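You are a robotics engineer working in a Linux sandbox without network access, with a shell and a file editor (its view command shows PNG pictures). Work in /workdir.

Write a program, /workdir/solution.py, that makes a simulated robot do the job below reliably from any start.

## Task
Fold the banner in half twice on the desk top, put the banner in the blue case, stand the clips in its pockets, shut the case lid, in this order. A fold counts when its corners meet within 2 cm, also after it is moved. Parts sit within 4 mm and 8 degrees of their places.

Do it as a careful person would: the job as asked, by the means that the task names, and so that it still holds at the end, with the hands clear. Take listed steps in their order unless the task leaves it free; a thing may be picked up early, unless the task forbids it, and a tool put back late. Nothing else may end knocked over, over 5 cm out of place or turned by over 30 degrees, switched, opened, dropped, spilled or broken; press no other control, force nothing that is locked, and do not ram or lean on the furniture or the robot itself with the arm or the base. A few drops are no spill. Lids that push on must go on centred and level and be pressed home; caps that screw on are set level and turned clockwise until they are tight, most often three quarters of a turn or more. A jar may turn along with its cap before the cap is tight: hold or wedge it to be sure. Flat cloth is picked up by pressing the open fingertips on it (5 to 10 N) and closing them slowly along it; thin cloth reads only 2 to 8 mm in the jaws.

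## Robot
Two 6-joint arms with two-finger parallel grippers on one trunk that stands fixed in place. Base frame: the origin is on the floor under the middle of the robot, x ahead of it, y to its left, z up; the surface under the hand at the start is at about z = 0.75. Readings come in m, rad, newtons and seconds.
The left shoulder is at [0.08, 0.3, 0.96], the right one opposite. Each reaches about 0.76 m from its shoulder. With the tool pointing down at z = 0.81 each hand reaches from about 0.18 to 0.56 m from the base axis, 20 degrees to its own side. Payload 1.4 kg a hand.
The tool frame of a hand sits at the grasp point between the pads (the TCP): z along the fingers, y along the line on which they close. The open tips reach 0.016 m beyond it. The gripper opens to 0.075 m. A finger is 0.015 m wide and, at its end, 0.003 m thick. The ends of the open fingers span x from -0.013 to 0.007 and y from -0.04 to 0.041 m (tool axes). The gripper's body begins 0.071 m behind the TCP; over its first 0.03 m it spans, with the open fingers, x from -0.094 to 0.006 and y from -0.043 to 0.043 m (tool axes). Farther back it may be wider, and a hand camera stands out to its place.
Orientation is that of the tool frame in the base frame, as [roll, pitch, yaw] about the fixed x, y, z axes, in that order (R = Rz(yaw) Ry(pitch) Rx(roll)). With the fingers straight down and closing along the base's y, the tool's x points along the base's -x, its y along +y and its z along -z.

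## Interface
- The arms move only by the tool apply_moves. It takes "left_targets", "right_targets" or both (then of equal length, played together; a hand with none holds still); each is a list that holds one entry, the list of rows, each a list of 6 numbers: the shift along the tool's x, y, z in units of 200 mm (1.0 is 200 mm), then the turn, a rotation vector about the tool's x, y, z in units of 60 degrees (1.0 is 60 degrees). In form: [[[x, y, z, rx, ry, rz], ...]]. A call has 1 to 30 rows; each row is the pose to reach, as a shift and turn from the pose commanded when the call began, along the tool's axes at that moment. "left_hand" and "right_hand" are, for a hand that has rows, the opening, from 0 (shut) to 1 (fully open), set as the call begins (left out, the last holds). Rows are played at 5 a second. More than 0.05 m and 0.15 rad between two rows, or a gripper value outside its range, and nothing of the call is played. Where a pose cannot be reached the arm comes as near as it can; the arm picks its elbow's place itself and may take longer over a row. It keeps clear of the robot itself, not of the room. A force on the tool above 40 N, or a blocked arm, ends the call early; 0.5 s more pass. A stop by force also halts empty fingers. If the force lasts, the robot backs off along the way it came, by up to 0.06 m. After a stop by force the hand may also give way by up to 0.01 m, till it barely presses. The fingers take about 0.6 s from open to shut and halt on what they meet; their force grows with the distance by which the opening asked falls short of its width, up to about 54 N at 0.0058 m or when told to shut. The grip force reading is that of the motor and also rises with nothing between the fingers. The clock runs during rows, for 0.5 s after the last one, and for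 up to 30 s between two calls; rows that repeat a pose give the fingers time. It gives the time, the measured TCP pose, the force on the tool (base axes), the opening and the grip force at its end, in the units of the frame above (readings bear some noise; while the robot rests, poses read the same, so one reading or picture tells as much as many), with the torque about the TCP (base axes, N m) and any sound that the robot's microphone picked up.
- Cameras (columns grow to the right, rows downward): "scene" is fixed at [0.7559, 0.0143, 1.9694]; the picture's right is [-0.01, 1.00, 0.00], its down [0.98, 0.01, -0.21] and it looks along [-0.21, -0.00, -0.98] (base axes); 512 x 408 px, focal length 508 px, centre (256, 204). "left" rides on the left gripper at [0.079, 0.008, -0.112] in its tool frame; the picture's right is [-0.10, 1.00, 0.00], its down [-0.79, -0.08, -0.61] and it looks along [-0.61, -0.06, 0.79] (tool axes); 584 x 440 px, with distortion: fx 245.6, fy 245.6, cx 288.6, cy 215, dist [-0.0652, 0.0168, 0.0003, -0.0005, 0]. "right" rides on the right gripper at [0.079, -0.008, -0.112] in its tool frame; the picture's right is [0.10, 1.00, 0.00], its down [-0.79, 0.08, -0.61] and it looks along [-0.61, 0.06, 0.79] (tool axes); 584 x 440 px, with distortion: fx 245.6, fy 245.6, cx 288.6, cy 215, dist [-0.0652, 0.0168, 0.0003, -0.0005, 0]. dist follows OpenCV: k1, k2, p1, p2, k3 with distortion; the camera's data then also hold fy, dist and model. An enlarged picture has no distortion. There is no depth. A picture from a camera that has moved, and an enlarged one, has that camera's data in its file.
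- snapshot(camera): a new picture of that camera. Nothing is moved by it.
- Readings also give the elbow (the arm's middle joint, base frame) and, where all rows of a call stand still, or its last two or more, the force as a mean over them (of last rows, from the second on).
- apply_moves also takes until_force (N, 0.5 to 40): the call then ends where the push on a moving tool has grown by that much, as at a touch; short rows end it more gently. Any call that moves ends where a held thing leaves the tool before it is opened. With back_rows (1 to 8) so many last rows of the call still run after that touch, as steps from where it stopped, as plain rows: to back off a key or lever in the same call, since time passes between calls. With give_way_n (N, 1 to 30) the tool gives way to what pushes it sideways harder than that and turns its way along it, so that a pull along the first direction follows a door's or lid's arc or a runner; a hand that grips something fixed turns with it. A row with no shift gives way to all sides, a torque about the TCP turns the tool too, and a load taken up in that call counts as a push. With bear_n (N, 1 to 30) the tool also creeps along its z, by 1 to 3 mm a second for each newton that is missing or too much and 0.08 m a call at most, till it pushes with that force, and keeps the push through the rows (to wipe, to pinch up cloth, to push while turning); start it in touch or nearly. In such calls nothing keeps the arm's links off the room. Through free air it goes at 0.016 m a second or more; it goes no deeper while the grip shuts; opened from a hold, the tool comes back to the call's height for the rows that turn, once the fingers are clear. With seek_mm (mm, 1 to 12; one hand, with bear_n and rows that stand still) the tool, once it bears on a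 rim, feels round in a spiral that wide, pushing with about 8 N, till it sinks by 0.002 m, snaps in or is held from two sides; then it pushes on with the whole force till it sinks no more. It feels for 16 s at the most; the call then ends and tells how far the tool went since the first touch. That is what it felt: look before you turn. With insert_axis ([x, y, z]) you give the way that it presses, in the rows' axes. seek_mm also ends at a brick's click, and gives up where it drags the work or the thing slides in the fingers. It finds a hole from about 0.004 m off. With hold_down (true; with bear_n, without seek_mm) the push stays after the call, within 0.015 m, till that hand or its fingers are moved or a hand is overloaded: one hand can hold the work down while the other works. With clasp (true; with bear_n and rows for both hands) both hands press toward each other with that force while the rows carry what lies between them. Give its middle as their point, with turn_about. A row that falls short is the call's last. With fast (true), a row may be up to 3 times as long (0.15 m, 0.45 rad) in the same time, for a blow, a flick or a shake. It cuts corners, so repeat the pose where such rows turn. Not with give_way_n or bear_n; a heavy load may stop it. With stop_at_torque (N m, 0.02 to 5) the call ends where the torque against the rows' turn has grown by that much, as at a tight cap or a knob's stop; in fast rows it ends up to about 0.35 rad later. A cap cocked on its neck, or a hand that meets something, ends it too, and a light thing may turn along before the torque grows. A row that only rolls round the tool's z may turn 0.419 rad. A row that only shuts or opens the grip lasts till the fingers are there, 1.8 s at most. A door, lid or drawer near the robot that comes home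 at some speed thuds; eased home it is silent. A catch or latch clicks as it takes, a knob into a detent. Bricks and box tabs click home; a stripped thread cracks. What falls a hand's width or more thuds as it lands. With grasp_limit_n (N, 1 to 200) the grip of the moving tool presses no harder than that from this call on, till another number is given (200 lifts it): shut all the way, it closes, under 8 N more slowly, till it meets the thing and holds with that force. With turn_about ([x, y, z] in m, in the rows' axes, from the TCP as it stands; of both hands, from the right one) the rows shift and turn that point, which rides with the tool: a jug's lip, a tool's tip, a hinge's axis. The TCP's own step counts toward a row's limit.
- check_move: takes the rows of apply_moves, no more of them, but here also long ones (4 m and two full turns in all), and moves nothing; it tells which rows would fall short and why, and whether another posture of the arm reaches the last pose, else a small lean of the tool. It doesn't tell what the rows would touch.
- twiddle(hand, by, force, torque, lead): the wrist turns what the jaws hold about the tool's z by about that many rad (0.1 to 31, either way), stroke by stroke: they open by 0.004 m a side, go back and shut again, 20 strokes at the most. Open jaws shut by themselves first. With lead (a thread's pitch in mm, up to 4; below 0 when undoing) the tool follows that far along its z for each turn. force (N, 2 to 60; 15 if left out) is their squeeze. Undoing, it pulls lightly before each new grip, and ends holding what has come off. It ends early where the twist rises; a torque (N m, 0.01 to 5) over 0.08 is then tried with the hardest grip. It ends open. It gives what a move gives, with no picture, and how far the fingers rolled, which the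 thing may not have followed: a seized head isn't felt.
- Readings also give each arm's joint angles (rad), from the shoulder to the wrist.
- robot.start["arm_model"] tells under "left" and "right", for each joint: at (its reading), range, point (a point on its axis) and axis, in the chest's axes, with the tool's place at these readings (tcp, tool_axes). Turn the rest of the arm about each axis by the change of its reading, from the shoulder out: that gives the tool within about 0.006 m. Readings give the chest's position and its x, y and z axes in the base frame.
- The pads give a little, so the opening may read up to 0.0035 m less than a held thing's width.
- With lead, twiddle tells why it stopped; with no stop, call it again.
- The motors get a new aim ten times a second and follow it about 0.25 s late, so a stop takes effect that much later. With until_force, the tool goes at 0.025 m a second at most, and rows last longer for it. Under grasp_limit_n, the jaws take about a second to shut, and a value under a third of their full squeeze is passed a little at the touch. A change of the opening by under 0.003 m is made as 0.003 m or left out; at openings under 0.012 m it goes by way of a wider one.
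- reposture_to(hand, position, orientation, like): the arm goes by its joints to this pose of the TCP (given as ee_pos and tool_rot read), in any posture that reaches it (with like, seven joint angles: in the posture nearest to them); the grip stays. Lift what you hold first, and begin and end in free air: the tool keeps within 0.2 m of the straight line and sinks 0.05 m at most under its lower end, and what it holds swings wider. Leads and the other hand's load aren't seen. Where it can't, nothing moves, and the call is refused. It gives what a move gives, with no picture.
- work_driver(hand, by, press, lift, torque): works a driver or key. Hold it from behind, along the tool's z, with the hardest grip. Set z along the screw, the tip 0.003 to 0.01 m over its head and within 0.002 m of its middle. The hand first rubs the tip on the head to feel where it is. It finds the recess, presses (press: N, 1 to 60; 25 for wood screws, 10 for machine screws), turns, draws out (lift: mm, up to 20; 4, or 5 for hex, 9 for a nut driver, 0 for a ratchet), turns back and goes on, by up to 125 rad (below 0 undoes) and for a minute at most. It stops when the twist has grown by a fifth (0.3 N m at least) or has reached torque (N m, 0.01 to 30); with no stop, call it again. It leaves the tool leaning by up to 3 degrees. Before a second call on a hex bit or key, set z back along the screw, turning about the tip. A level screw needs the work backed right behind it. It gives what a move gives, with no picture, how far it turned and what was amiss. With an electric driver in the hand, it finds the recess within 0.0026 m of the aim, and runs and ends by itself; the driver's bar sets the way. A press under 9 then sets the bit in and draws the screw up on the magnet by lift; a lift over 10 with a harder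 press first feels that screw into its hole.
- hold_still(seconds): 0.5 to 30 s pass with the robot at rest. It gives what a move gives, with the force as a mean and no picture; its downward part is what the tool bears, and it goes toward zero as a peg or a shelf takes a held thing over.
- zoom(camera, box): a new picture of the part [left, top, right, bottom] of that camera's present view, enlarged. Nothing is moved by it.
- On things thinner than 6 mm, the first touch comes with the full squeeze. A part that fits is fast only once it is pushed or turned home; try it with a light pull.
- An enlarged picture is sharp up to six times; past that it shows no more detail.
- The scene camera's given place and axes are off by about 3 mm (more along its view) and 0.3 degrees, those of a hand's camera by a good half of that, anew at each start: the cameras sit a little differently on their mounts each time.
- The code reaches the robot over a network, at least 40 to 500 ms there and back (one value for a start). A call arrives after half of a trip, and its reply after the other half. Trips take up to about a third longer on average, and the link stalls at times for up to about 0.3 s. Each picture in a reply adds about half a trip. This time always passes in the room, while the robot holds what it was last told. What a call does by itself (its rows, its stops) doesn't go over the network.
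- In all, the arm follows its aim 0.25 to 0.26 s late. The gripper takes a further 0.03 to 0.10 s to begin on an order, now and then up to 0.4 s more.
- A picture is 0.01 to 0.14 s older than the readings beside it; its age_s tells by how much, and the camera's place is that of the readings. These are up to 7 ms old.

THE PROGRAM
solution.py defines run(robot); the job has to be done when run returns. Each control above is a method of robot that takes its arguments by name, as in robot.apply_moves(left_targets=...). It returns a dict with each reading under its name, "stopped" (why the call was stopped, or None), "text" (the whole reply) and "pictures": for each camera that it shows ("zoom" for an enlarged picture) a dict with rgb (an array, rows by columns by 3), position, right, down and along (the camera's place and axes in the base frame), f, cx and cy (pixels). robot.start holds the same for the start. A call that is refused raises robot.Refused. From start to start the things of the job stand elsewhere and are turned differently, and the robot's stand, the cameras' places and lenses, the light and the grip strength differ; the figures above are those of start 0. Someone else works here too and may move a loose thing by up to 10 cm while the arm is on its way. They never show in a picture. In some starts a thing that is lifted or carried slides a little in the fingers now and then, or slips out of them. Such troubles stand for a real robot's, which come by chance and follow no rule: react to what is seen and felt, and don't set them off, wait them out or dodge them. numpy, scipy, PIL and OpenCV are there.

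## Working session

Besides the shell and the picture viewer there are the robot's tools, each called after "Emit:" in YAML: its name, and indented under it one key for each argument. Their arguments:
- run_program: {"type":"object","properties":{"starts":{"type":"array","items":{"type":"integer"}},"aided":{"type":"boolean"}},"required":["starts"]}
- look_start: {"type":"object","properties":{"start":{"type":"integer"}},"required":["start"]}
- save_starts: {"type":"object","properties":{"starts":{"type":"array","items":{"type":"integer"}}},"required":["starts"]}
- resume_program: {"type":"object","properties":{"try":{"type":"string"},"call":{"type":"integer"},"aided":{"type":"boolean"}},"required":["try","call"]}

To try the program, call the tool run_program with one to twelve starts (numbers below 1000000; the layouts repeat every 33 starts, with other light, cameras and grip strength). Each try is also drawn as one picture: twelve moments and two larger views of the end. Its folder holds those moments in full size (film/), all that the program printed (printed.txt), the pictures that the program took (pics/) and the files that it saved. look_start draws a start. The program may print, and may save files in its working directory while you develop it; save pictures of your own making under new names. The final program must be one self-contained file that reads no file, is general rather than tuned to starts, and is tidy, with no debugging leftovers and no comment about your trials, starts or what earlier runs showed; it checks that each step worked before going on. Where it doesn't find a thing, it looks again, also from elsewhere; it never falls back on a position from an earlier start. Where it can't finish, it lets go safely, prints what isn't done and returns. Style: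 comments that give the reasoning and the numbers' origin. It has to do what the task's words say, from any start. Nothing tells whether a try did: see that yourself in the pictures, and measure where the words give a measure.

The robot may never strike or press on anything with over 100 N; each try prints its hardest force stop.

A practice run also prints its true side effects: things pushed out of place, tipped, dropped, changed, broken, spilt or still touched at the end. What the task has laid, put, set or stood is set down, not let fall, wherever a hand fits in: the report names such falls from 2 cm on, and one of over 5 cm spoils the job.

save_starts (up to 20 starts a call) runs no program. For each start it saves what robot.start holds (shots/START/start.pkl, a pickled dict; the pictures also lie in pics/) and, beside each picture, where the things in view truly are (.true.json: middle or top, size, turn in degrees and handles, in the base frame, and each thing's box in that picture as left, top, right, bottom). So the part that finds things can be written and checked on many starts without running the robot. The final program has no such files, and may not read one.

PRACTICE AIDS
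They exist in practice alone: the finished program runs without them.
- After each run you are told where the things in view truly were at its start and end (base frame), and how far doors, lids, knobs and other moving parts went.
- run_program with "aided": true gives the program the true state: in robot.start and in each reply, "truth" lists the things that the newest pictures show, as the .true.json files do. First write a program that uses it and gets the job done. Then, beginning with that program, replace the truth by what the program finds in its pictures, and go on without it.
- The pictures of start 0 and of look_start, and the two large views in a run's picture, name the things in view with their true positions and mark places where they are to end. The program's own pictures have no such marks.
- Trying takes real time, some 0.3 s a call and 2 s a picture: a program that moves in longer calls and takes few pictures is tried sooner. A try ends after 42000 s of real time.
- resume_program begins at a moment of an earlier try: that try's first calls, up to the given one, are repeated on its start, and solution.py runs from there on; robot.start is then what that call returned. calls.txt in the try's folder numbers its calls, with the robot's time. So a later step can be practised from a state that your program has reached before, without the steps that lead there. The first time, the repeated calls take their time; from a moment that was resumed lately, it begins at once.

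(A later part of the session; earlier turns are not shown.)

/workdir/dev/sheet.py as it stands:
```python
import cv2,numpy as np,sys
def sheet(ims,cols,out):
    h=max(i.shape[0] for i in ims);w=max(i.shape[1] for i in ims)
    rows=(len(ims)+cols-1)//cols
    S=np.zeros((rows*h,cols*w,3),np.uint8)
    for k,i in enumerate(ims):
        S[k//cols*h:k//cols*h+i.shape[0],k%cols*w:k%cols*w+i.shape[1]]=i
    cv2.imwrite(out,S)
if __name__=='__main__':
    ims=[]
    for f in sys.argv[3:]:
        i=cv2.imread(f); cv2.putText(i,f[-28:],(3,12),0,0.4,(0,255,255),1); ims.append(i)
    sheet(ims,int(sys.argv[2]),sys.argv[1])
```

```bash
cd /workdir && cat src/48_crew.py src/50_cloth.py src/55_spread.py dev/e9.py dev/dbg.py
```

```text
# ---------------------------------------------------------------------------------------------
# Getting about
# ---------------------------------------------------------------------------------------------

TRAVEL_HEIGHT = 0.14  # of the TCP, clear of the case's walls, the clips and the crumpled banner


def raised(pose, by):
    return pose[0] + UP * by, pose[1]


class Crew:
    """Arms and eyes together: what every step of the job builds on."""

    def __init__(self, arms, eyes):
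        self.arms, self.eyes = arms, eyes

    @property
    def case(self):
        return self.eyes.case

    @property
    def edge(self):
        """The desk's near edge, which the case stands a little way behind."""
        return self.eyes.first_case.place[0] - 0.175

    def route(self, hand, goal, height):
        """Rows to a goal: up, round and down, drawn back toward the robot as far as the open lid requires."""
        start = self.arms.aim[hand]

        def aloft(pose, back):
            point = np.append(pose[0][:2], max(pose[0][2], DESK_Z + height))
            if back == 0:
                return within_reach(hand, (point, pose[1]))
            point[0] = max(point[0] - back, min(point[0], 0.28))
            return upright(hand, point, yaw_of(pose[1]))

        def leg(a, b, speed, between=blend):
            count = int(np.ceil(stride(a, b) / (ROW_TIME * speed) - 0.01))
            return [within_reach(hand, between(a, b, step / count)) for step in range(1, count + 1)]

        best, most = None, -np.inf
        enough = min(0.035, *(self.case.clearance(hand, pose, walls=False) - 0.003 for pose in (start, goal)))
        for back in (0, 0.06, 0.12, 0.2, 0.3):
            corners = [start, aloft(start, 0), aloft(start, back), aloft(goal, back), aloft(goal, 0), goal]
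            # The arm trails its rows and so cuts corners, which matters most on the way up and down.
            rows = leg(*corners[0:2], 0.22) + leg(*corners[1:3], 0.3)
            rows += leg(*corners[2:4], 0.42, lambda a, b, share: swung(hand, a, b, share))
            rows += leg(*corners[3:5], 0.3) + leg(*corners[4:6], 0.18) + [goal]
            room = min(self.case.clearance(hand, pose, walls=False) for pose in rows)
            if room > most:
                best, most = rows, room
            if room >= enough:
                break
        if most < 0.015: log('TIGHT ROUTE', hand, round(most, 3), round(enough, 3))
        return best

    def travel(self, goals, gap=None, height=TRAVEL_HEIGHT, wait=0):
        rows = {hand: self.route(hand, goal, height) for hand, goal in goals.items()}
        return self.arms.play_all(rows, None if gap is None else dict.fromkeys(goals, gap), wait)

    def park(self, hands=HANDS):
        away = {hand: PARKED[hand] for hand in hands if stride(self.arms.aim[hand], PARKED[hand]) > 0.01}
        if away:
            self.travel(away)
# ---------------------------------------------------------------------------------------------
# Handling cloth
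# ---------------------------------------------------------------------------------------------

PINCH_OPENING = 0.05
PINCH_DEPTH = 0.017  # the arm gives about 0.4 N for each millimetre, so this presses with some 7 N


class Pinch:
    """A way for a hand to pinch the cloth at a place, and its cost: infinite where it cannot be done."""

    def __init__(self, case, hand, place, closing, slack=0.5, opening=PINCH_OPENING):
        self.hand, self.place, self.opening = hand, np.array(place), opening
        self.cost, self.axes = np.inf, POINTING_DOWN
        out = outward(hand, place)
        # Tilted only about the line on which they close, both fingertips are equally low.
        for off, flip, tilt in product(np.radians(np.arange(-90, 90, 10)), (0, np.pi), np.arange(0, 0.62, 0.1)):
            yaw = out + wrap(closing + np.pi / 2 + off + flip - out)
            cost = abs(off) / slack + tilt / 0.4 + 0.2 * abs(yaw - out)
            if cost < self.cost and abs(yaw - out) < 1.85:
                axes = tool(yaw, tilt)
                poses = [(at(place, rise) - TIP * axes[:, 2], axes) for rise in (-0.015, 0.05)]
                if min(joint_room(hand, *pose) for pose in poses) > 0.1 and min(case.clearance(hand, pose) for pose in poses) > 0.012:
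                    self.cost, self.axes = cost, axes

    def pose(self, rise, shift=(0, 0)):
        """The pose with the fingertips this far above the place."""
        return at(self.place + shift, rise) - TIP * self.axes[:, 2], self.axes


class ClothHands(Crew):
    """The moves that spreading, folding and stowing have in common."""

    yaws = {"left": None, "right": None}

    def holds(self, hand):
        """Shut on nothing the jaws read 0; a single layer reads about 0.8 mm."""
        return self.arms.gap(hand) > 0.0004

    def pinch(self, pinches, hover=0.04):
        """Press the open fingertips on the cloth, close them slowly, and lift a little."""
        arms = self.arms
        self.travel({p.hand: p.pose(hover) for p in pinches}, pinches[0].opening)
        arms.follow({p.hand: [p.pose(0.012)] for p in pinches}, 0.1, wait=1)
        # Going on the same way, the joints keep the same lag, so what is off here can be taken out on the way down.
        shifts = {p.hand: (p.pose(0.012)[0] - arms.pose(p.hand)[0])[:2] for p in pinches}
        arms.follow({p.hand: [p.pose(-PINCH_DEPTH, shifts[p.hand])] for p in pinches}, 0.06)
        for p in pinches: log('press',p.hand[0],p.place.round(3),'yaw',round(np.degrees(yaw_of(p.axes))),'cost',round(p.cost,1),'off',((arms.pose(p.hand)[0]-p.pose(0)[0])*1000).round(),arms.state[p.hand+'_force'])
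        shut = {p.hand: 0.0 for p in pinches}
        arms.grip(shut, grasp_limit_n=30)
        arms.grip(shut, grasp_limit_n=200)
        for p in pinches: log('shut',p.hand[0],'off',((arms.pose(p.hand)[0]-p.pose(0)[0])*1000).round(),np.degrees(turn_between(p.axes,arms.pose(p.hand)[1])).round(),arms.state[p.hand+'_force'],arms.gap(p.hand))
        arms.follow({p.hand: [p.pose(0.03)] for p in pinches}, 0.15)
        log('up',[arms.gap(p.hand) for p in pinches])
        return all(self.holds(p.hand) for p in pinches)

    def let_go(self, hands=HANDS):
        arms = self.arms
        arms.grip(dict.fromkeys(hands, 0.035))
        self.park(hands)

    def abreast(self, x, middle, span, height):
        """Poses for both hands side by side."""
        return {hand: upright(hand, at((x, middle + SIDE[hand] * span / 2), height), self.yaws[hand]) for hand in HANDS}

    def carry(self, stations, speed=0.2):
        """Both hands through a list of abreast() poses. Returns whether both still hold."""
        self.arms.follow({hand: [station[hand] for station in stations] for hand in HANDS}, speed)
        return all(map(self.holds, HANDS))

    def span(self):
        return norm(self.arms.pose("left")[0] - self.arms.pose("right")[0])

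    def middle_for(self, span):
        """Where the hands' middle must be for the right one to stay clear of case and lid, even at the far end."""
        for aside in np.arange(0.08, 0.16, 0.01):
            middle = self.case.place[1] + CASE_HALF + aside + span / 2
            if self.case.clearance("right", self.abreast(self.edge + 0.3, middle, span, 0.03)["right"]) > 0.015:
                break
        return middle

    def hang(self, expected):
        """Lift what both hands hold off the desk and draw it taut. Returns the span, or None if a hand lost it."""
        arms, x, height = self.arms, self.edge + 0.03, 0.36
        middle, span = self.middle_for(expected), min(self.span() - 0.01, expected - 0.04)
        lifted = {hand: upright(hand, at(np.array([min(arms.aim[hand][0][0], self.edge + 0.18), arms.aim[hand][0][1]]), 0.22),
                                yaw_of(arms.aim[hand][1])) for hand in HANDS}
        if not self.carry([lifted, self.abreast(x, middle, span, height)], 0.25):
            return None
        while span < 0.52:
            span += 0.025
            if not self.carry([self.abreast(x, middle, span, height)], 0.1):
                return None
            log('stretch',round(span,3),round(self.span(),3))
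            if self.span() < span - 0.016:
                break
        return self.span()

    def lay(self, span, depth):
        """Draw the hanging banner out over the desk, away from the robot; depth is how far it hangs."""
        x, middle = self.edge + 0.03, self.middle_for(span)
        stations = [(0.0, 1.1), (0.12, 0.9), (0.5, 0.5), (0.85, 0.2)]
        stations = [(out * depth, height * depth + TIP) for out, height in stations] + [(depth + 0.005, 0.03)]
        return self.carry([self.abreast(x + out, middle, span - 0.003, height) for out, height in stations])


class Spreader(ClothHands):
    """Opens the heap out: by a corner, then by the diagonal, then by a long edge."""

    def look(self):
        self.park()
        view = self.eyes.banner(); ban(self.eyes.robot.last); save_view(view)
        log('view',round(view.area,3))
        return view

    def pinch_at(self, hand, tip, inset=0.025):
        """A blunt tip is gathered from its point inward; a narrow one is simply taken between the fingers."""
        closing = bearing(tip.inward) + (np.pi / 2 if tip.angle < np.radians(45) else 0)
        return Pinch(self.case, hand, tip.place + inset * tip.inward, closing, slack=1.0)

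    def take_diagonal(self, view):
        """Hung by a corner, the banner's lowest point is the opposite one: lay that down and take it too."""
        arms = self.arms
        choices = [(self.pinch_at("left", tip), tip) for tip in view.tips]
        pinch, tip = min(choices, key=lambda c: 0.3 * c[0].cost + c[1].angle - 5 * norm(c[1].place - view.middle))
        if pinch.cost == np.inf or not self.pinch([pinch]):
            return False
        x, y = self.edge + 0.12, max(self.case.place[1] + 0.22, -0.15)
        path = [(pinch.place, 0.3), ((x, y), 0.53), ((x, y + 0.08), 0.44), ((x, y + 0.3), 0.28), ((x, y + 0.44), 0.2)]
        arms.go("left", *[upright("left", at(*station)) for station in path], speed=0.3)
        if not self.holds("left"):
            return False
        view = self.eyes.banner(); ban(self.eyes.robot.last); save_view(view)
        if not view.tips:
            return False
        tail = max(view.tips, key=lambda tip: norm(tip.place - arms.aim["left"][0][:2]))
        log('tail', tail.place.round(3), round(norm(at(tail.place, 0) - arms.pose("left")[0]), 3))
        pinch = self.pinch_at("right", tail)
        return pinch.cost < np.inf and self.pinch([pinch])

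    def top_long_edge(self, view):
        """Laid by its diagonal the banner is two triangles, one on the other. Find the long edge of the upper one.

        Only the front is printed, so the upper triangle is the one whose apex looks like the part where both overlap.
        """
        if len(view.tips) < 3:
            return None
        right, left = (choose(view.tips, key=lambda tip: tip.place[1]) for choose in (min, max))
        along = unit(left.place - right.place)
        toward, middle = across(along), (left.place + right.place) / 2
        front_on_top = view.printed([middle - 0.14 * along + 0.03 * toward, middle + 0.14 * along + 0.03 * toward,
                                     middle + 0.14 * toward]) > 0.04
        best, most = None, -np.inf
        for apex in view.tips:
            height, offset = (apex.place - middle) @ toward, (apex.place - middle) @ along
            if height > 0.1:
                near, far = (left, right) if offset > 0 else (right, left)
                short = unit(near.place - apex.place)
                inward = across(short) * np.sign(across(short) @ (far.place - apex.place))
                front = view.printed([apex.place + a * short + b * inward for a, b in ((0.01, 0.012), (0.09, 0.012), (0.09, 0.05), (0.01, 0.05))]) > 0.06
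                worth = 1.0 * (front == front_on_top) + 5 * height - abs(apex.angle - np.pi / 2)
                log('apex', apex.place.round(3), round(height, 2), round(offset, 2), front, front_on_top, round(worth, 2))
                if worth > most:
                    best, most = ((apex, far) if offset > 0 else (far, apex)), worth
        return best

    def near_long_edge(self, view):
        """Two square tips as far apart as the banner is long, with a nearly straight outline between them."""
        best, most = None, -np.inf
        for left, right in permutations(view.tips, 2):
            way = left.place - right.place
            # Counterclockwise, the outline runs from left to right along the near side.
            between = np.take(view.line, np.arange(left.index, left.index + (right.index - left.index) % len(view.line)), 0, mode="wrap")
            if way[1] > 0.6 * norm(way) and 0.36 < norm(way) < LONG + 0.02 and len(between) < 440:
                worth = -abs(norm(way) - LONG) / 0.02 - (abs(left.angle - np.pi / 2) + abs(right.angle - np.pi / 2)) / 0.4
                log('edge', left.place.round(3), right.place.round(3), round(norm(way), 3), len(between), round(worth, 2))
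                if worth > most:
                    best, most = (left, right), worth
        return best if most > -3 else None

    def take(self, tips):
        pinches = [self.pinch_at(hand, tip) for hand, tip in zip(HANDS, tips)]
        return max(pinch.cost for pinch in pinches) < np.inf and self.pinch(pinches)

    def hang_and_lay(self, expected, depth):
        span = self.hang(expected)
        return span is not None and self.lay(span, depth)

    def spread(self, rounds=5):
        """Returns the left and right end of a long edge that lies clean, once there is one."""
        by_diagonal = False
        for _ in range(rounds):
            view = self.look()
            tips = None if by_diagonal else self.near_long_edge(view)
            if tips and view.area > 0.6 * LONG * SHORT:
                return tips
            tips = self.top_long_edge(view) if by_diagonal else tips
            if tips:
                by_diagonal = False
                self.take(tips) and self.hang_and_lay(0.35, 0.26)
            else:
                by_diagonal = self.take_diagonal(view) and self.hang_and_lay(0.44, 0.22)
            self.let_go()
        self.look()
def fold1(robot,a,e,s,tips,opening=0.04):
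    pinches=[s.pinch_at(h,t,opening/2) for h,t in zip(HANDS,tips)]
    for p in pinches: p.opening=opening
    if not s.pinch(pinches): return
    ang=bearing(tips[0].place-tips[1].place)-np.pi/2
    s.yaws={p.hand:yaw_of(p.axes)-ang for p in pinches}
    def corners():
        e.banner_view=e.banner(); save_view(e.banner_view); C=ban(robot.last)
        for h in HANDS:
            p=a.pose(h)[0]; log(h,p.round(3),'corner off',((min(C,key=lambda c:norm(c-p))-p)*1000).round(),a.gap(h))
        return C
    corners()
    span=s.hang(0.35)
    if span is None: return
    s.lay(span,0.265); C=corners(); checkpoint('laid',a,e,(s.yaws,span))
    for h in HANDS: e.from_hand(h)
    near=sorted(sorted(C,key=lambda c:c[0])[:2],key=lambda c:-c[1])
    ins=opening/2*0.707+0.01
    start={h:a.aim[h][0] for h in HANDS}
    end={h:at((c[0]+ins,start[h][1]+ (near[0][1]+near[1][1])/2-(start['left'][1]+start['right'][1])/2),0.022) for h,c in zip(HANDS,near)}
    def st(u): return {h:upright(h,start[h]+(end[h]-start[h])*(1-np.cos(u))/2+UP*0.085*np.sin(u),s.yaws[h]) for h in HANDS}
    s.carry([st(u) for u in np.radians([25,50,75,100,125,150])],0.12); corners()
    for h in HANDS: e.from_hand(h)
    s.carry([st(u) for u in np.radians([165,180])],0.06); corners()
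    for h in HANDS: e.from_hand(h)
    a.grip(dict.fromkeys(HANDS,opening),grasp_limit_n=30); corners()
    for h in HANDS: e.from_hand(h)
    s.look(); checkpoint('fold1',a,e)
def main(robot):
    n=which(robot); log(start_no(),n)
    a,e=begin(robot)
    if n in (2,7,13,15,17,27):
        s=Spreader(a,e); tips=s.spread(4)
        if tips: checkpoint('edge',a,e); fold1(robot,a,e,s,tips)
    elif n in (4,24):
        l=LidHand(a,e)
        zoom_at(robot,robot.start['pictures']['scene'],e.case.on_lid(0.27),0.06)
        l.lower(); l.press(); l.park(); zoom_at(robot,robot.start['pictures']['scene'],e.case.point([-.13,0,.046]),0.07); e.scene(); log(thing(robot.last,'case lid'))
    else:
        c=ClipHands(a,e); out=e.banner().line[::5]
        for pocket in POCKET_YS:
            c.park(); clips=e.clips(); tclips(robot)
            clips.sort(key=lambda k:norm(k.place-ARM_ROOT['left']))
            k=clips[0]; c.obstacles=np.vstack([out]+[o.corners()[:,:2] for o in clips[1:]])
            h=c.pick('left',k)
            if not h: continue
            k=c.hand_over(h); c.park(['left'])
            h=k and c.pick('right',k,True)
            if not h: continue
            c.insert(pocket)
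        c.park(); e.scene(e.case.point(box_corners([-0.15,-0.15,0],[0.0,0.15,0.05]))); tclips(robot)
        l=LidHand(a,e); checkpoint('clips',a,e); l.lower(); l.press(); l.park(); e.scene(); tclips(robot)
import time as _time, pickle as _pickle
_T0=_time.time()
_A=[None]
def log(*x):
    t=_A[0].state['time'] if _A[0] else 0
    with open('log.txt','a') as f: print(f"[{t}|{_time.time()-_T0:.0f}]",*x,file=f)
def thing(r,name): return [t for t in r.get('truth',[]) if t['name']==name]
def show(a,tag,hands=HANDS):
    _A[0]=a
    for h in hands:
        p,R=a.pose(h)
        log(tag,h[0],p.round(3),'err',np.round((p-a.aim[h][0])*1000).astype(int),np.round(np.degrees(turn_between(a.aim[h][1],R))).astype(int),'F',a.state[h+'_force'],'gap',a.gap(h),(a.state['stopped'] or '')[:90])
def ban(r,tag=''):
    t=thing(r,'banner')
    if t:
        C=np.array(t[0]['own_corners'])
        log('  ban',tag,t[0]['own_corners'],t[0]['lies_open'],t[0]['top_z'],[int(1000*norm(C[i]-C[(i+1)%4])) for i in range(4)]); return C
def proj0(c,p):
    d=np.array(p)-c['position']; z=d@c['along']
    return np.array([c['cx']+c['f']*(d@c['right'])/z,c['cy']+c['f']*(d@c['down'])/z])
def zoom_at(robot,c,p,half):
    u=proj0(c,p); r=half*c['f']/((np.array(p)-c['position'])@c['along'])
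    box=[max(0,int(u[0]-r)),max(0,int(u[1]-r)),min(512,int(u[0]+r)),min(408,int(u[1]+r))]
    return robot.zoom(camera='scene',box=box)
def lean(hand,p,yaw=None,tmin=0.0,room=0.2):
    o=outward(hand,p)
    for t in np.arange(tmin,1.5,0.05):
        R=tool(o if yaw is None else yaw,t,o)
        if joint_room(hand,np.array(p),R)>room: return np.array(p),R
    log('unreachable',hand,p); return np.array(p),tool(o if yaw is None else yaw,0.6,o)
class Spy:
    "keeps the truth of the last picture"
    def __init__(s,r): s.r=r; s.start=r.start; s.last=r.start; s.Refused=r.Refused; s.n=0
    def __getattr__(s,k):
        f=getattr(s.r,k)
        def g(*a,**kw):
            out=f(*a,**kw); s.n+=1
            s.t=out.get('time',getattr(s,'t',0))
            if out.get('pictures'): s.last=out
            if out.get('stopped'): log('STOP',k,out['stopped'][:160])
            return out
        return g
def run(robot):
    import traceback
    try: main(Spy(robot))
    except Exception: log(traceback.format_exc()[-900:])
_N=[0]
def save_view(v,label=''):
    im=np.ascontiguousarray(v.camera.sample(v.camera.rgb,v.chart.points)[...,::-1])
    px=lambda p:tuple(int(round(x)) for x in ((p-v.chart.low)/v.chart.cell)[::-1])
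    if v.found:
        for p in v.line[::3]: cv2.circle(im,px(p),0,(0,255,0),-1)
        for t in v.tips:
            col=(0,0,255) if t.stripe>0.6 else (0,255,255)
            for e in t.edges: cv2.line(im,px(t.place),px(t.place+e*(0.05 if e is t.long_edge and t.stripe>.6 else 0.02)),col,2)
            cv2.putText(im,f'{np.degrees(t.angle):.0f}',px(t.place-0.016*t.inward),0,0.6,col,2)
    cv2.putText(im,label+f' A={v.area:.3f}',(3,im.shape[0]-8),0,0.7,(255,255,255),2)
    _N[0]+=1; cv2.imwrite(f'view{_N[0]:02d}.jpg',im)
CK={}
def checkpoint(tag,a,e,extra=None):
    A={k:v for k,v in vars(a).items() if k!='robot'}; A['state']={k:v for k,v in a.state.items() if k not in('pictures','truth')}
    E={k:v for k,v in vars(e).items() if k not in('robot','arms','overview','case','first_case')}
    ov=dict(vars(e.overview)); ov['rgb']=e.overview.rgb.shape
    _pickle.dump(dict(n=a.robot.n,A=A,E=E,ov=ov,case=vars(e.case),first=vars(e.first_case),extra=extra,t=a.robot.t),open(f'ck_{tag}.pkl','wb'))
    log('checkpoint',tag,a.robot.n)
def restore(robot):
    import base64
    cks=[_pickle.loads(base64.b64decode(v)) for v in CK.values()]
    c=min(cks,key=lambda c:abs(c['t']-robot.start['time'])); log('restored',c['n'],c['t'],robot.start['time'])
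    def mk(cls,d): o=cls.__new__(cls); vars(o).update(d); return o
    a=mk(Arms,c['A']); a.robot=robot; e=mk(Eyes,c['E']); e.robot,e.arms=robot,a
    e.overview=mk(Camera,c['ov']); e.overview.rgb=np.zeros(c['ov']['rgb'],np.uint8); e.case=mk(Case,c['case']); e.first_case=mk(Case,c['first'])
    robot.n=c['n']; _A[0]=a; robot.extra=c['extra']
    return a,e
def begin(robot):
    if CK and robot.start.get('time',1)>0: return restore(robot)
    a=Arms(robot); _A[0]=a; e=Eyes(robot,a)
    a.follow({k:[(a.aim[k][0]+[0,0,0.04],a.aim[k][1]),PARKED[k]] for k in HANDS},speed=0.4)
    e.find_case(); calibrate(e); checkpoint('cal',a,e)
    return a,e
def start_no():
    import os,re
    return os.getcwd()
def which(robot):
    "layout number from the truth"
    b=thing(robot.start,'banner')[0]['own_corners'][0]
    return min(LAYOUTS,key=lambda k:norm(np.array(LAYOUTS[k])-b))
def tclips(robot): log('  true',[(t['centre'],t['yaw'],t['tilt']) for t in robot.last.get('truth',[]) if 'clip' in t['name'] or t['name']=='blue case'])
LAYOUTS={0: [0.41, 0.13, 0.774], 1: [0.371, 0.095, 0.752], 2: [0.264, 0.204, 0.766], 3: [0.355, 0.111, 0.76], 4: [0.384, 0.037, 0.776], 5: [0.43, -0.028, 0.779], 6: [0.461, 0.215, 0.751], 7: [0.455, 0.172, 0.764], 8: [0.339, 0.218, 0.768], 9: [0.455, 0.103, 0.768], 10: [0.451, 0.269, 0.766], 11: [0.374, 0.198, 0.764], 12: [0.416, 0.285, 0.763], 13: [0.463, 0.358, 0.768], 14: [0.434, 0.213, 0.751], 15: [0.409, 0.361, 0.765], 16: [0.43, -0.039, 0.76], 17: [0.359, 0.042, 0.765], 18: [0.434, 0.183, 0.754], 19: [0.412, 0.157, 0.77], 20: [0.351, 0.272, 0.754], 21: [0.394, 0.184, 0.766], 22: [0.449, 0.252, 0.764], 23: [0.359, 0.181, 0.765], 24: [0.354, 0.311, 0.776], 25: [0.341, 0.253, 0.765], 26: [0.44, 0.336, 0.768], 27: [0.438, 0.376, 0.759], 28: [0.355, 0.179, 0.762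], 29: [0.404, -0.034, 0.76], 30: [0.4, 0.203, 0.773], 31: [0.424, 0.162, 0.751], 32: [0.388, 0.235, 0.758]}
```

```bash
cd /workdir && cat dev/views.sh dev/last.sh; for s in 7 15; do echo == $s; cut -c1-230 runs/013_start$s/log.txt | grep -v "cal " ; done; ls runs/013_start7
```

```text
#!/bin/bash
# one row per start of the last batch (or batch $2): view*.jpg, scaled to width $1
cd /workdir; python3 - "$@" <<'P'
import glob,sys,cv2,numpy as np,os
w=int(sys.argv[1]) if len(sys.argv)>1 else 300
B=sys.argv[2] if len(sys.argv)>2 else sorted(os.listdir('runs'))[-1].split('_')[0]
pat=sys.argv[3] if len(sys.argv)>3 else 'view*.jpg'
rows=[]
for R in sorted(glob.glob(f'runs/{B}*')):
    ims=[cv2.imread(f) for f in sorted(glob.glob(R+'/'+pat))]
    if not ims: continue
    h=int(w*ims[0].shape[0]/ims[0].shape[1]); ims=[cv2.resize(i,(w,h),interpolation=cv2.INTER_AREA) for i in ims]
    n=max(1,2400//w)
    for k in range(0,len(ims),n):
        r=np.hstack(ims[k:k+n]); cv2.putText(r,R[5:],(3,14),0,0.5,(0,255,255),1); rows.append(r)
W=max(r.shape[1] for r in rows)
cv2.imwrite('v/a.png',np.vstack([np.pad(r,((0,2),(0,W-r.shape[1]),(0,0))) for r in rows]))
P
#!/bin/bash
# prints log.txt of the last batch of runs (optional grep pattern)
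B=$(ls runs | tail -1 | cut -d_ -f1)
for R in runs/${B}_*; do echo "== $R"; cat $R/log.txt 2>/dev/null | grep -E "${1:-.}" | cut -c1-${2:-200}; done
== 7
[0|0] /workdir/runs/013_start7 7
[2.0|7] case [ 0.4375 -0.308   0.0048] 0.92 [np.float64(0.8), np.float64(0.26), np.float64(0.0), np.float64(0.0), np.float64(0.0), np.float64(0.0)]
[25.4|63]   ban  [[0.455, 0.172, 0.764], [0.521, 0.113, 0.752], [0.703, 0.124, 0.751], [0.7, 0.203, 0.751]] 0.29 0.808 [89, 182, 79, 247]
[25.4|63] view 0.034
[31.3|87] press l [0.476 0.153] yaw -25 cost 0.0 off [ 0.  1. -3.] [-2.1, -1.6, 7.3]
[35.8|121] shut l off [ 3.  5. -3.] [ 0. -0. -0.] [-2.1, -0.1, 8.1] 0.003
[37.0|132] up [0.0026]
[42.4|180]   ban  [[0.361, 0.341, 0.948], [0.416, 0.333, 0.851], [0.476, 0.134, 0.758], [0.395, 0.227, 0.754]] 0.18 0.969 [111, 227, 123, 227]
[42.4|180] tail [0.478 0.134] 0.306
[50.2|228] press r [0.477 0.159] yaw 72 cost 1.9 off [ 3. -1.  7.] [-5.6, -10.2, 8.9]
[54.8|257] shut r off [-0.  4.  7.] [ 1.  0. -1.] [-1.6, -3.1, 9.4] 0.002
[56.0|265] up [0.002]
[60.0|298] stretch 0.286 0.284
[60.9|304] stretch 0.311 0.31
[61.9|312] stretch 0.336 0.335
[63.0|321] stretch 0.361 0.358
[64.0|329] stretch 0.386 0.377
[65.1|339] stretch 0.411 0.389
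[74.1|395]   ban  [[0.494, 0.288, 0.774], [0.506, 0.239, 0.751], [0.536, -0.116, 0.775], [0.361, 0.079, 0.753]] 0.45 0.797 [55, 357, 262, 248]
[74.1|395] view 0.052
[74.1|395] apex [0.357 0.08 ] 0.19 -0.03 False False 1.79
[81.0|424] press l [0.56  0.276] yaw -21 cost 0.3 off [ 2.  1. -1.] [3.8, -0.1, 8.6]
[81.0|424] press r [0.382 0.081] yaw 93 cost 0.4 off [-2.  1.  3.] [1.4, 6.4, 11.1]
[85.8|473] shut l off [ 3. -4. -1.] [-2. -1. -1.] [2.9, -1.3, 9.0] 0.004
[85.8|473] shut r off [12.  4.  3.] [ 2. -3.  1.] [1.3, 2.7, 8.9] 0.002
[87.0|487] up [0.0036, 0.002]
[91.1|531] stretch 0.269 0.269
[92.2|542] stretch 0.294 0.28
[93.2|551] stretch 0.319 0.285
[102.0|615]   ban  [[0.535, 0.242, 0.751], [0.605, 0.039, 0.753], [0.344, -0.003, 0.769], [0.555, -0.086, 0.764]] 0.39 0.787 [214, 264, 226, 328]
[102.0|615] view 0.045
[109.3|634] press l [ 0.364 -0.014] yaw -108 cost 0.2 off [ 3.  0. -0.] [-4.7, 2.9, 9.3]
[114.1|672] shut l off [13. -1. -0.] [-1. -2. -1.] [-5.2, 3.6, 9.2] 0.0023
[115.2|682] up [0.0023]
[120.8|721]   ban  [[0.44, 0.038, 0.762], [0.276, 0.121, 0.753], [0.38, 0.347, 0.961], [0.367, 0.221, 0.753]] 0.35 0.961 [184, 324, 243, 197]
[120.8|721] tail [0.435 0.035] 0.375
[127.5|769] press r [0.427 0.058] yaw 19 cost 0.6 off [2. 1. 4.] [-4.4, -3.4, 8.7]
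[131.8|797] shut r off [6. 8. 4.] [ 3. -1.  1.] [0.0, 1.1, 8.4] 0.0017
[132.9|805] up [0.0017]
[136.6|829] stretch 0.348 0.347
[137.7|837] stretch 0.373 0.374
[138.7|843] stretch 0.398 0.399
[139.7|851] stretch 0.423 0.42
[140.7|858] stretch 0.448 0.436
[141.7|865] stretch 0.473 0.449
[151.2|918]   ban  [[0.529, -0.107, 0.76], [0.313, 0.051, 0.758], [0.535, 0.353, 0.766], [0.452, 0.121, 0.761]] 0.51 0.778 [267, 374, 246, 240]
[151.2|919] view 0.059
[151.2|919] apex [0.308 0.052] 0.22 -0.07 False False 1.85
[158.2|939] press l [0.529 0.325] yaw -18 cost 0.1 off [ 1.  0. -3.] [-9.0, -1.3, 6.0]
[158.2|939] press r [0.332 0.057] yaw 102 cost 0.2 off [1. 2. 2.] [-5.4, -4.2, 9.1]
[163.1|981] shut l off [-0. -2. -3.] [-1.  0. -0.] [-9.4, -1.8, 6.5] 0.0023
[163.1|981] shut r off [13.  5.  2.] [ 1. -3.  1.] [-0.9, -1.0, 8.4] 0.002
[164.2|991] up [0.0023, 0.002]
[168.6|1023] stretch 0.335 0.332
[169.7|1031] stretch 0.36 0.348
[170.7|1037] stretch 0.385 0.354
[179.5|1087]   ban  [[0.307, -0.115, 0.751], [0.588, -0.121, 0.759], [0.587, 0.258, 0.777], [0.382, 0.267, 0.771]] 0.88 0.777 [281, 379, 205, 389]
[179.5|1087] view 0.107
== 15
[0|0] /workdir/runs/013_start15 15
[1.9|8] case [ 0.4339 -0.1594  0.0023] 0.93 [np.float64(0.8), np.float64(0.27), np.float64(0.31), np.float64(0.09), np.float64(0.42), np.float64(0.14)]
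[25.8|64]   ban  [[0.409, 0.361, 0.765], [0.458, 0.282, 0.752], [0.611, 0.252, 0.751], [0.631, 0.302, 0.751]] 0.26 0.811 [93, 155, 53, 230]
[25.8|64] view 0.031
[31.6|87] press l [0.432 0.347] yaw -33 cost 0.1 off [-1.  1. -7.] [-1.2, -1.2, 8.4]
[36.2|127] shut l off [ 1.  2. -7.] [ 0. -0. -0.] [-3.5, -2.0, 7.8] 0.0027
[37.4|137] up [0.0027]
[43.0|188]   ban  [[0.353, 0.473, 0.975], [0.411, 0.466, 0.875], [0.445, 0.356, 0.751], [0.465, 0.399, 0.751]] 0.17 0.984 [115, 169, 47, 261]
[43.0|188] tail [0.523 0.394] 0.271
[46.1|203]   ban  [[0.345, 0.456, 0.769], [0.384, 0.444, 0.769], [0.441, 0.356, 0.751], [0.465, 0.401, 0.751]] 0.23 0.827 [40, 106, 51, 133]
[46.1|203] view 0.026
[51.8|233] press l [0.358 0.48 ] yaw -35 cost 0.2 off [-0.  2. -3.] [-2.2, -3.7, 11.6]
[56.5|278] shut l off [ 6. 12. -4.] [ 3. -1. -0.] [-1.1, 0.4, 10.8] 0.0016
[57.6|288] up [0.0016]
[63.7|332]   ban  [[0.386, 0.488, 0.969], [0.354, 0.469, 0.771], [0.359, 0.18, 0.751], [0.388, 0.199, 0.77]] 0.22 0.969 [201, 289, 39, 350]
[63.7|332] tail [0.36  0.189] 0.374
[71.0|375] press r [0.357 0.214] yaw 27 cost 1.7 off [ 7. 11.  9.] [-3.8, -5.1, 7.3]
[74.5|399] shut r off [11. 19. 10.] [ 5. -2.  1.] [-1.7, -1.6, 7.1] 0.0021
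[75.6|408] up [0.0021]
[79.4|440] stretch 0.354 0.351
[80.4|447] stretch 0.379 0.377
[81.3|454] stretch 0.404 0.395
[82.2|462] stretch 0.429 0.403
[92.3|521]   ban  [[0.557, 0.441, 0.753], [0.311, 0.435, 0.751], [0.3, 0.031, 0.751], [0.576, 0.063, 0.758]] 0.9 0.769 [246, 404, 277, 378]
[92.3|521] view 0.108
[92.3|521] apex [0.292 0.441] 0.22 0.1 True True 1.98
[99.3|539] press l [0.312 0.425] yaw 50 cost 0.1 off [-2. -1. -3.] [-0.4, -3.2, 14.9]
[99.3|539] press r [0.32  0.058] yaw 138 cost 0.3 off [0. 1. 3.] [-4.8, -3.0, 11.4]
[102.9|568] shut l off [-6.  1. -3.] [-1.  1. -0.] [-1.9, -0.6, 14.3] 0.0021
[102.9|568] shut r off [9. 9. 3.] [ 2. -2.  0.] [-1.6, 0.0, 11.8] 0.0019
[104.1|578] up [0.0019, 0.0019]
[108.8|609] stretch 0.335 0.331
[109.7|616] stretch 0.36 0.352
[110.6|622] stretch 0.385 0.359
[120.0|674]   ban  [[0.401, 0.462, 0.765], [0.577, 0.407, 0.751], [0.516, 0.042, 0.752], [0.333, 0.062, 0.751]] 0.73 0.784 [184, 370, 184, 405]
[120.0|674] view 0.088
[120.0|674] edge [0.403 0.466] [0.337 0.07 ] 0.401 402 -0.93
[120.0|674] checkpoint edge 67
[127.3|693] press l [0.413 0.449] yaw 32 cost 0.0 off [-1.  2. -5.] [-2.2, -1.8, 7.0]
[127.3|693] press r [0.353 0.082] yaw 126 cost 0.3 off [1. 1. 3.] [-4.5, -3.0, 9.7]
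[130.4|715] shut l off [-2.  4. -5.] [-0.  0. -0.] [-0.2, -0.9, 9.3] 0.0
[130.4|715] shut r off [4. 1. 3.] [ 0. -1.  0.] [-5.8, -4.0, 8.9] 0.0019
[131.5|724] up [0.0, 0.0019]
calls.txt
ck_cal.pkl
film
film.png
log.txt
pics
printed.txt
solution.py
view01.jpg
view02.jpg
view03.jpg
view04.jpg
view05.jpg
view06.jpg
view07.jpg
```

```bash
cd /workdir && dev/views.sh 260 013
```

```text
(no output)
```

View /workdir/v/a.png

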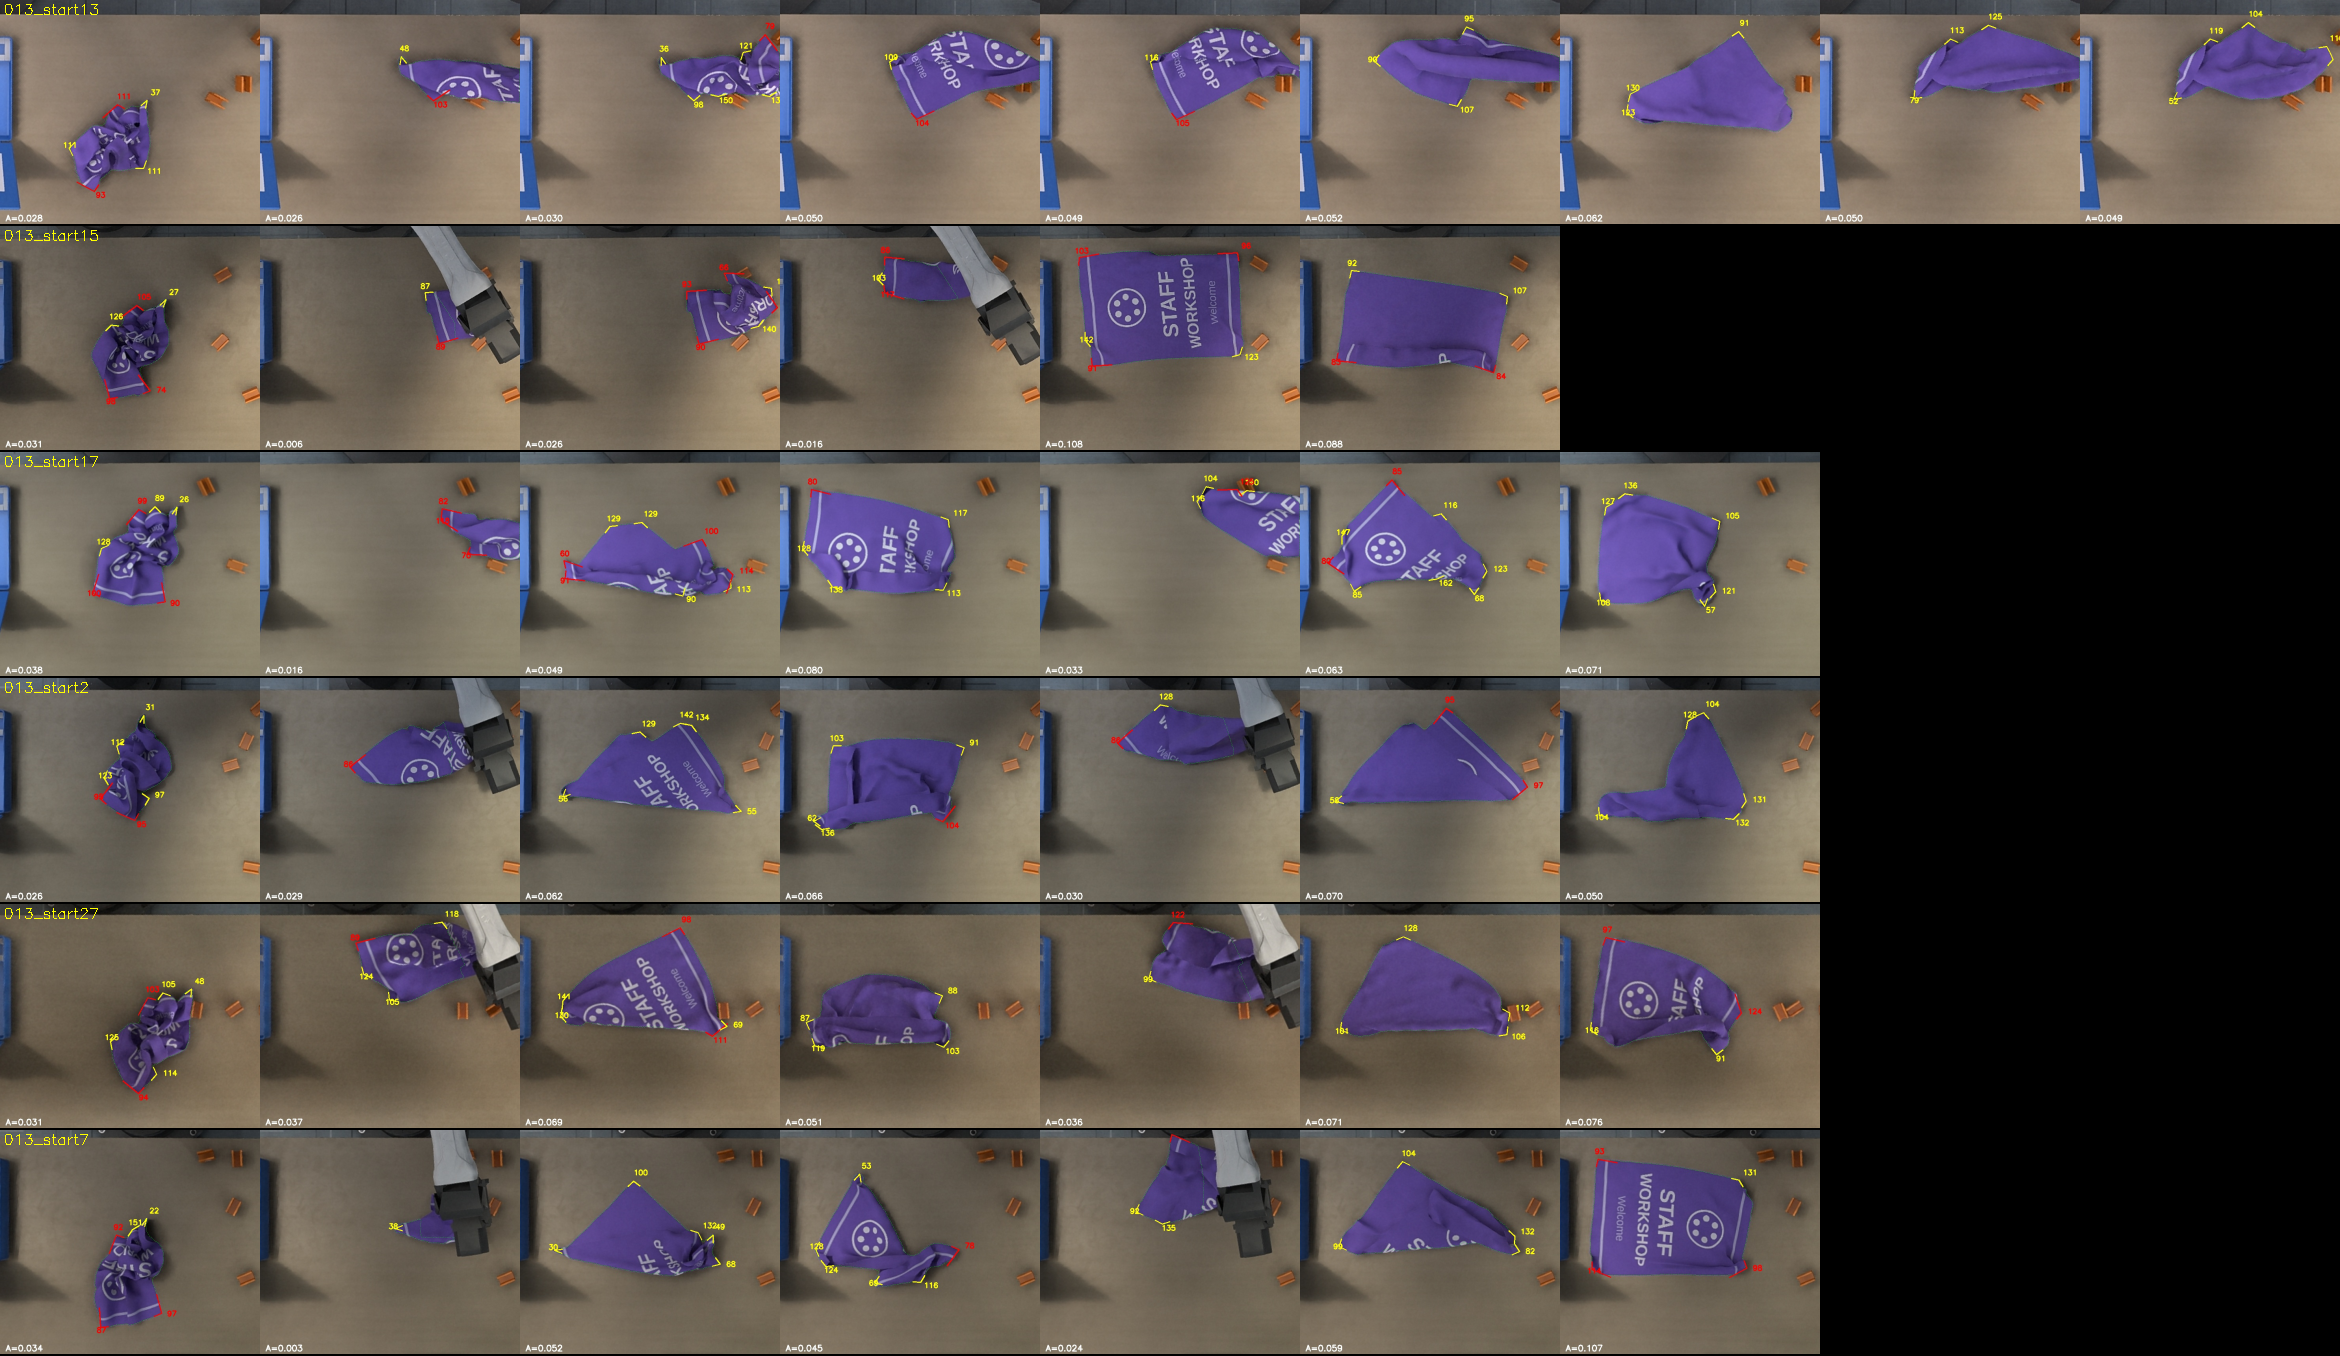

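```bash
cd /workdir && ls runs/013_start15/pics | tail -8; ls runs/013_start15/film; python3 dev/sheet.py v/a.png 2 runs/013_start15/view05.jpg runs/013_start15/view06.jpg runs/013_start2/view04.jpg runs/013_start27/view04.jpg
```

```text
037_zoom.json
037_zoom.png
048_zoom.json
048_zoom.png
067_zoom.json
067_zoom.png
085_zoom.json
085_zoom.png
00_0s.png
01_8s.png
02_20s.png
03_32s.png
04_43s.png
05_55s.png
06_70s.png
07_81s.png
08_97s.png
09_108s.png
10_125s.png
11_132s.png
```

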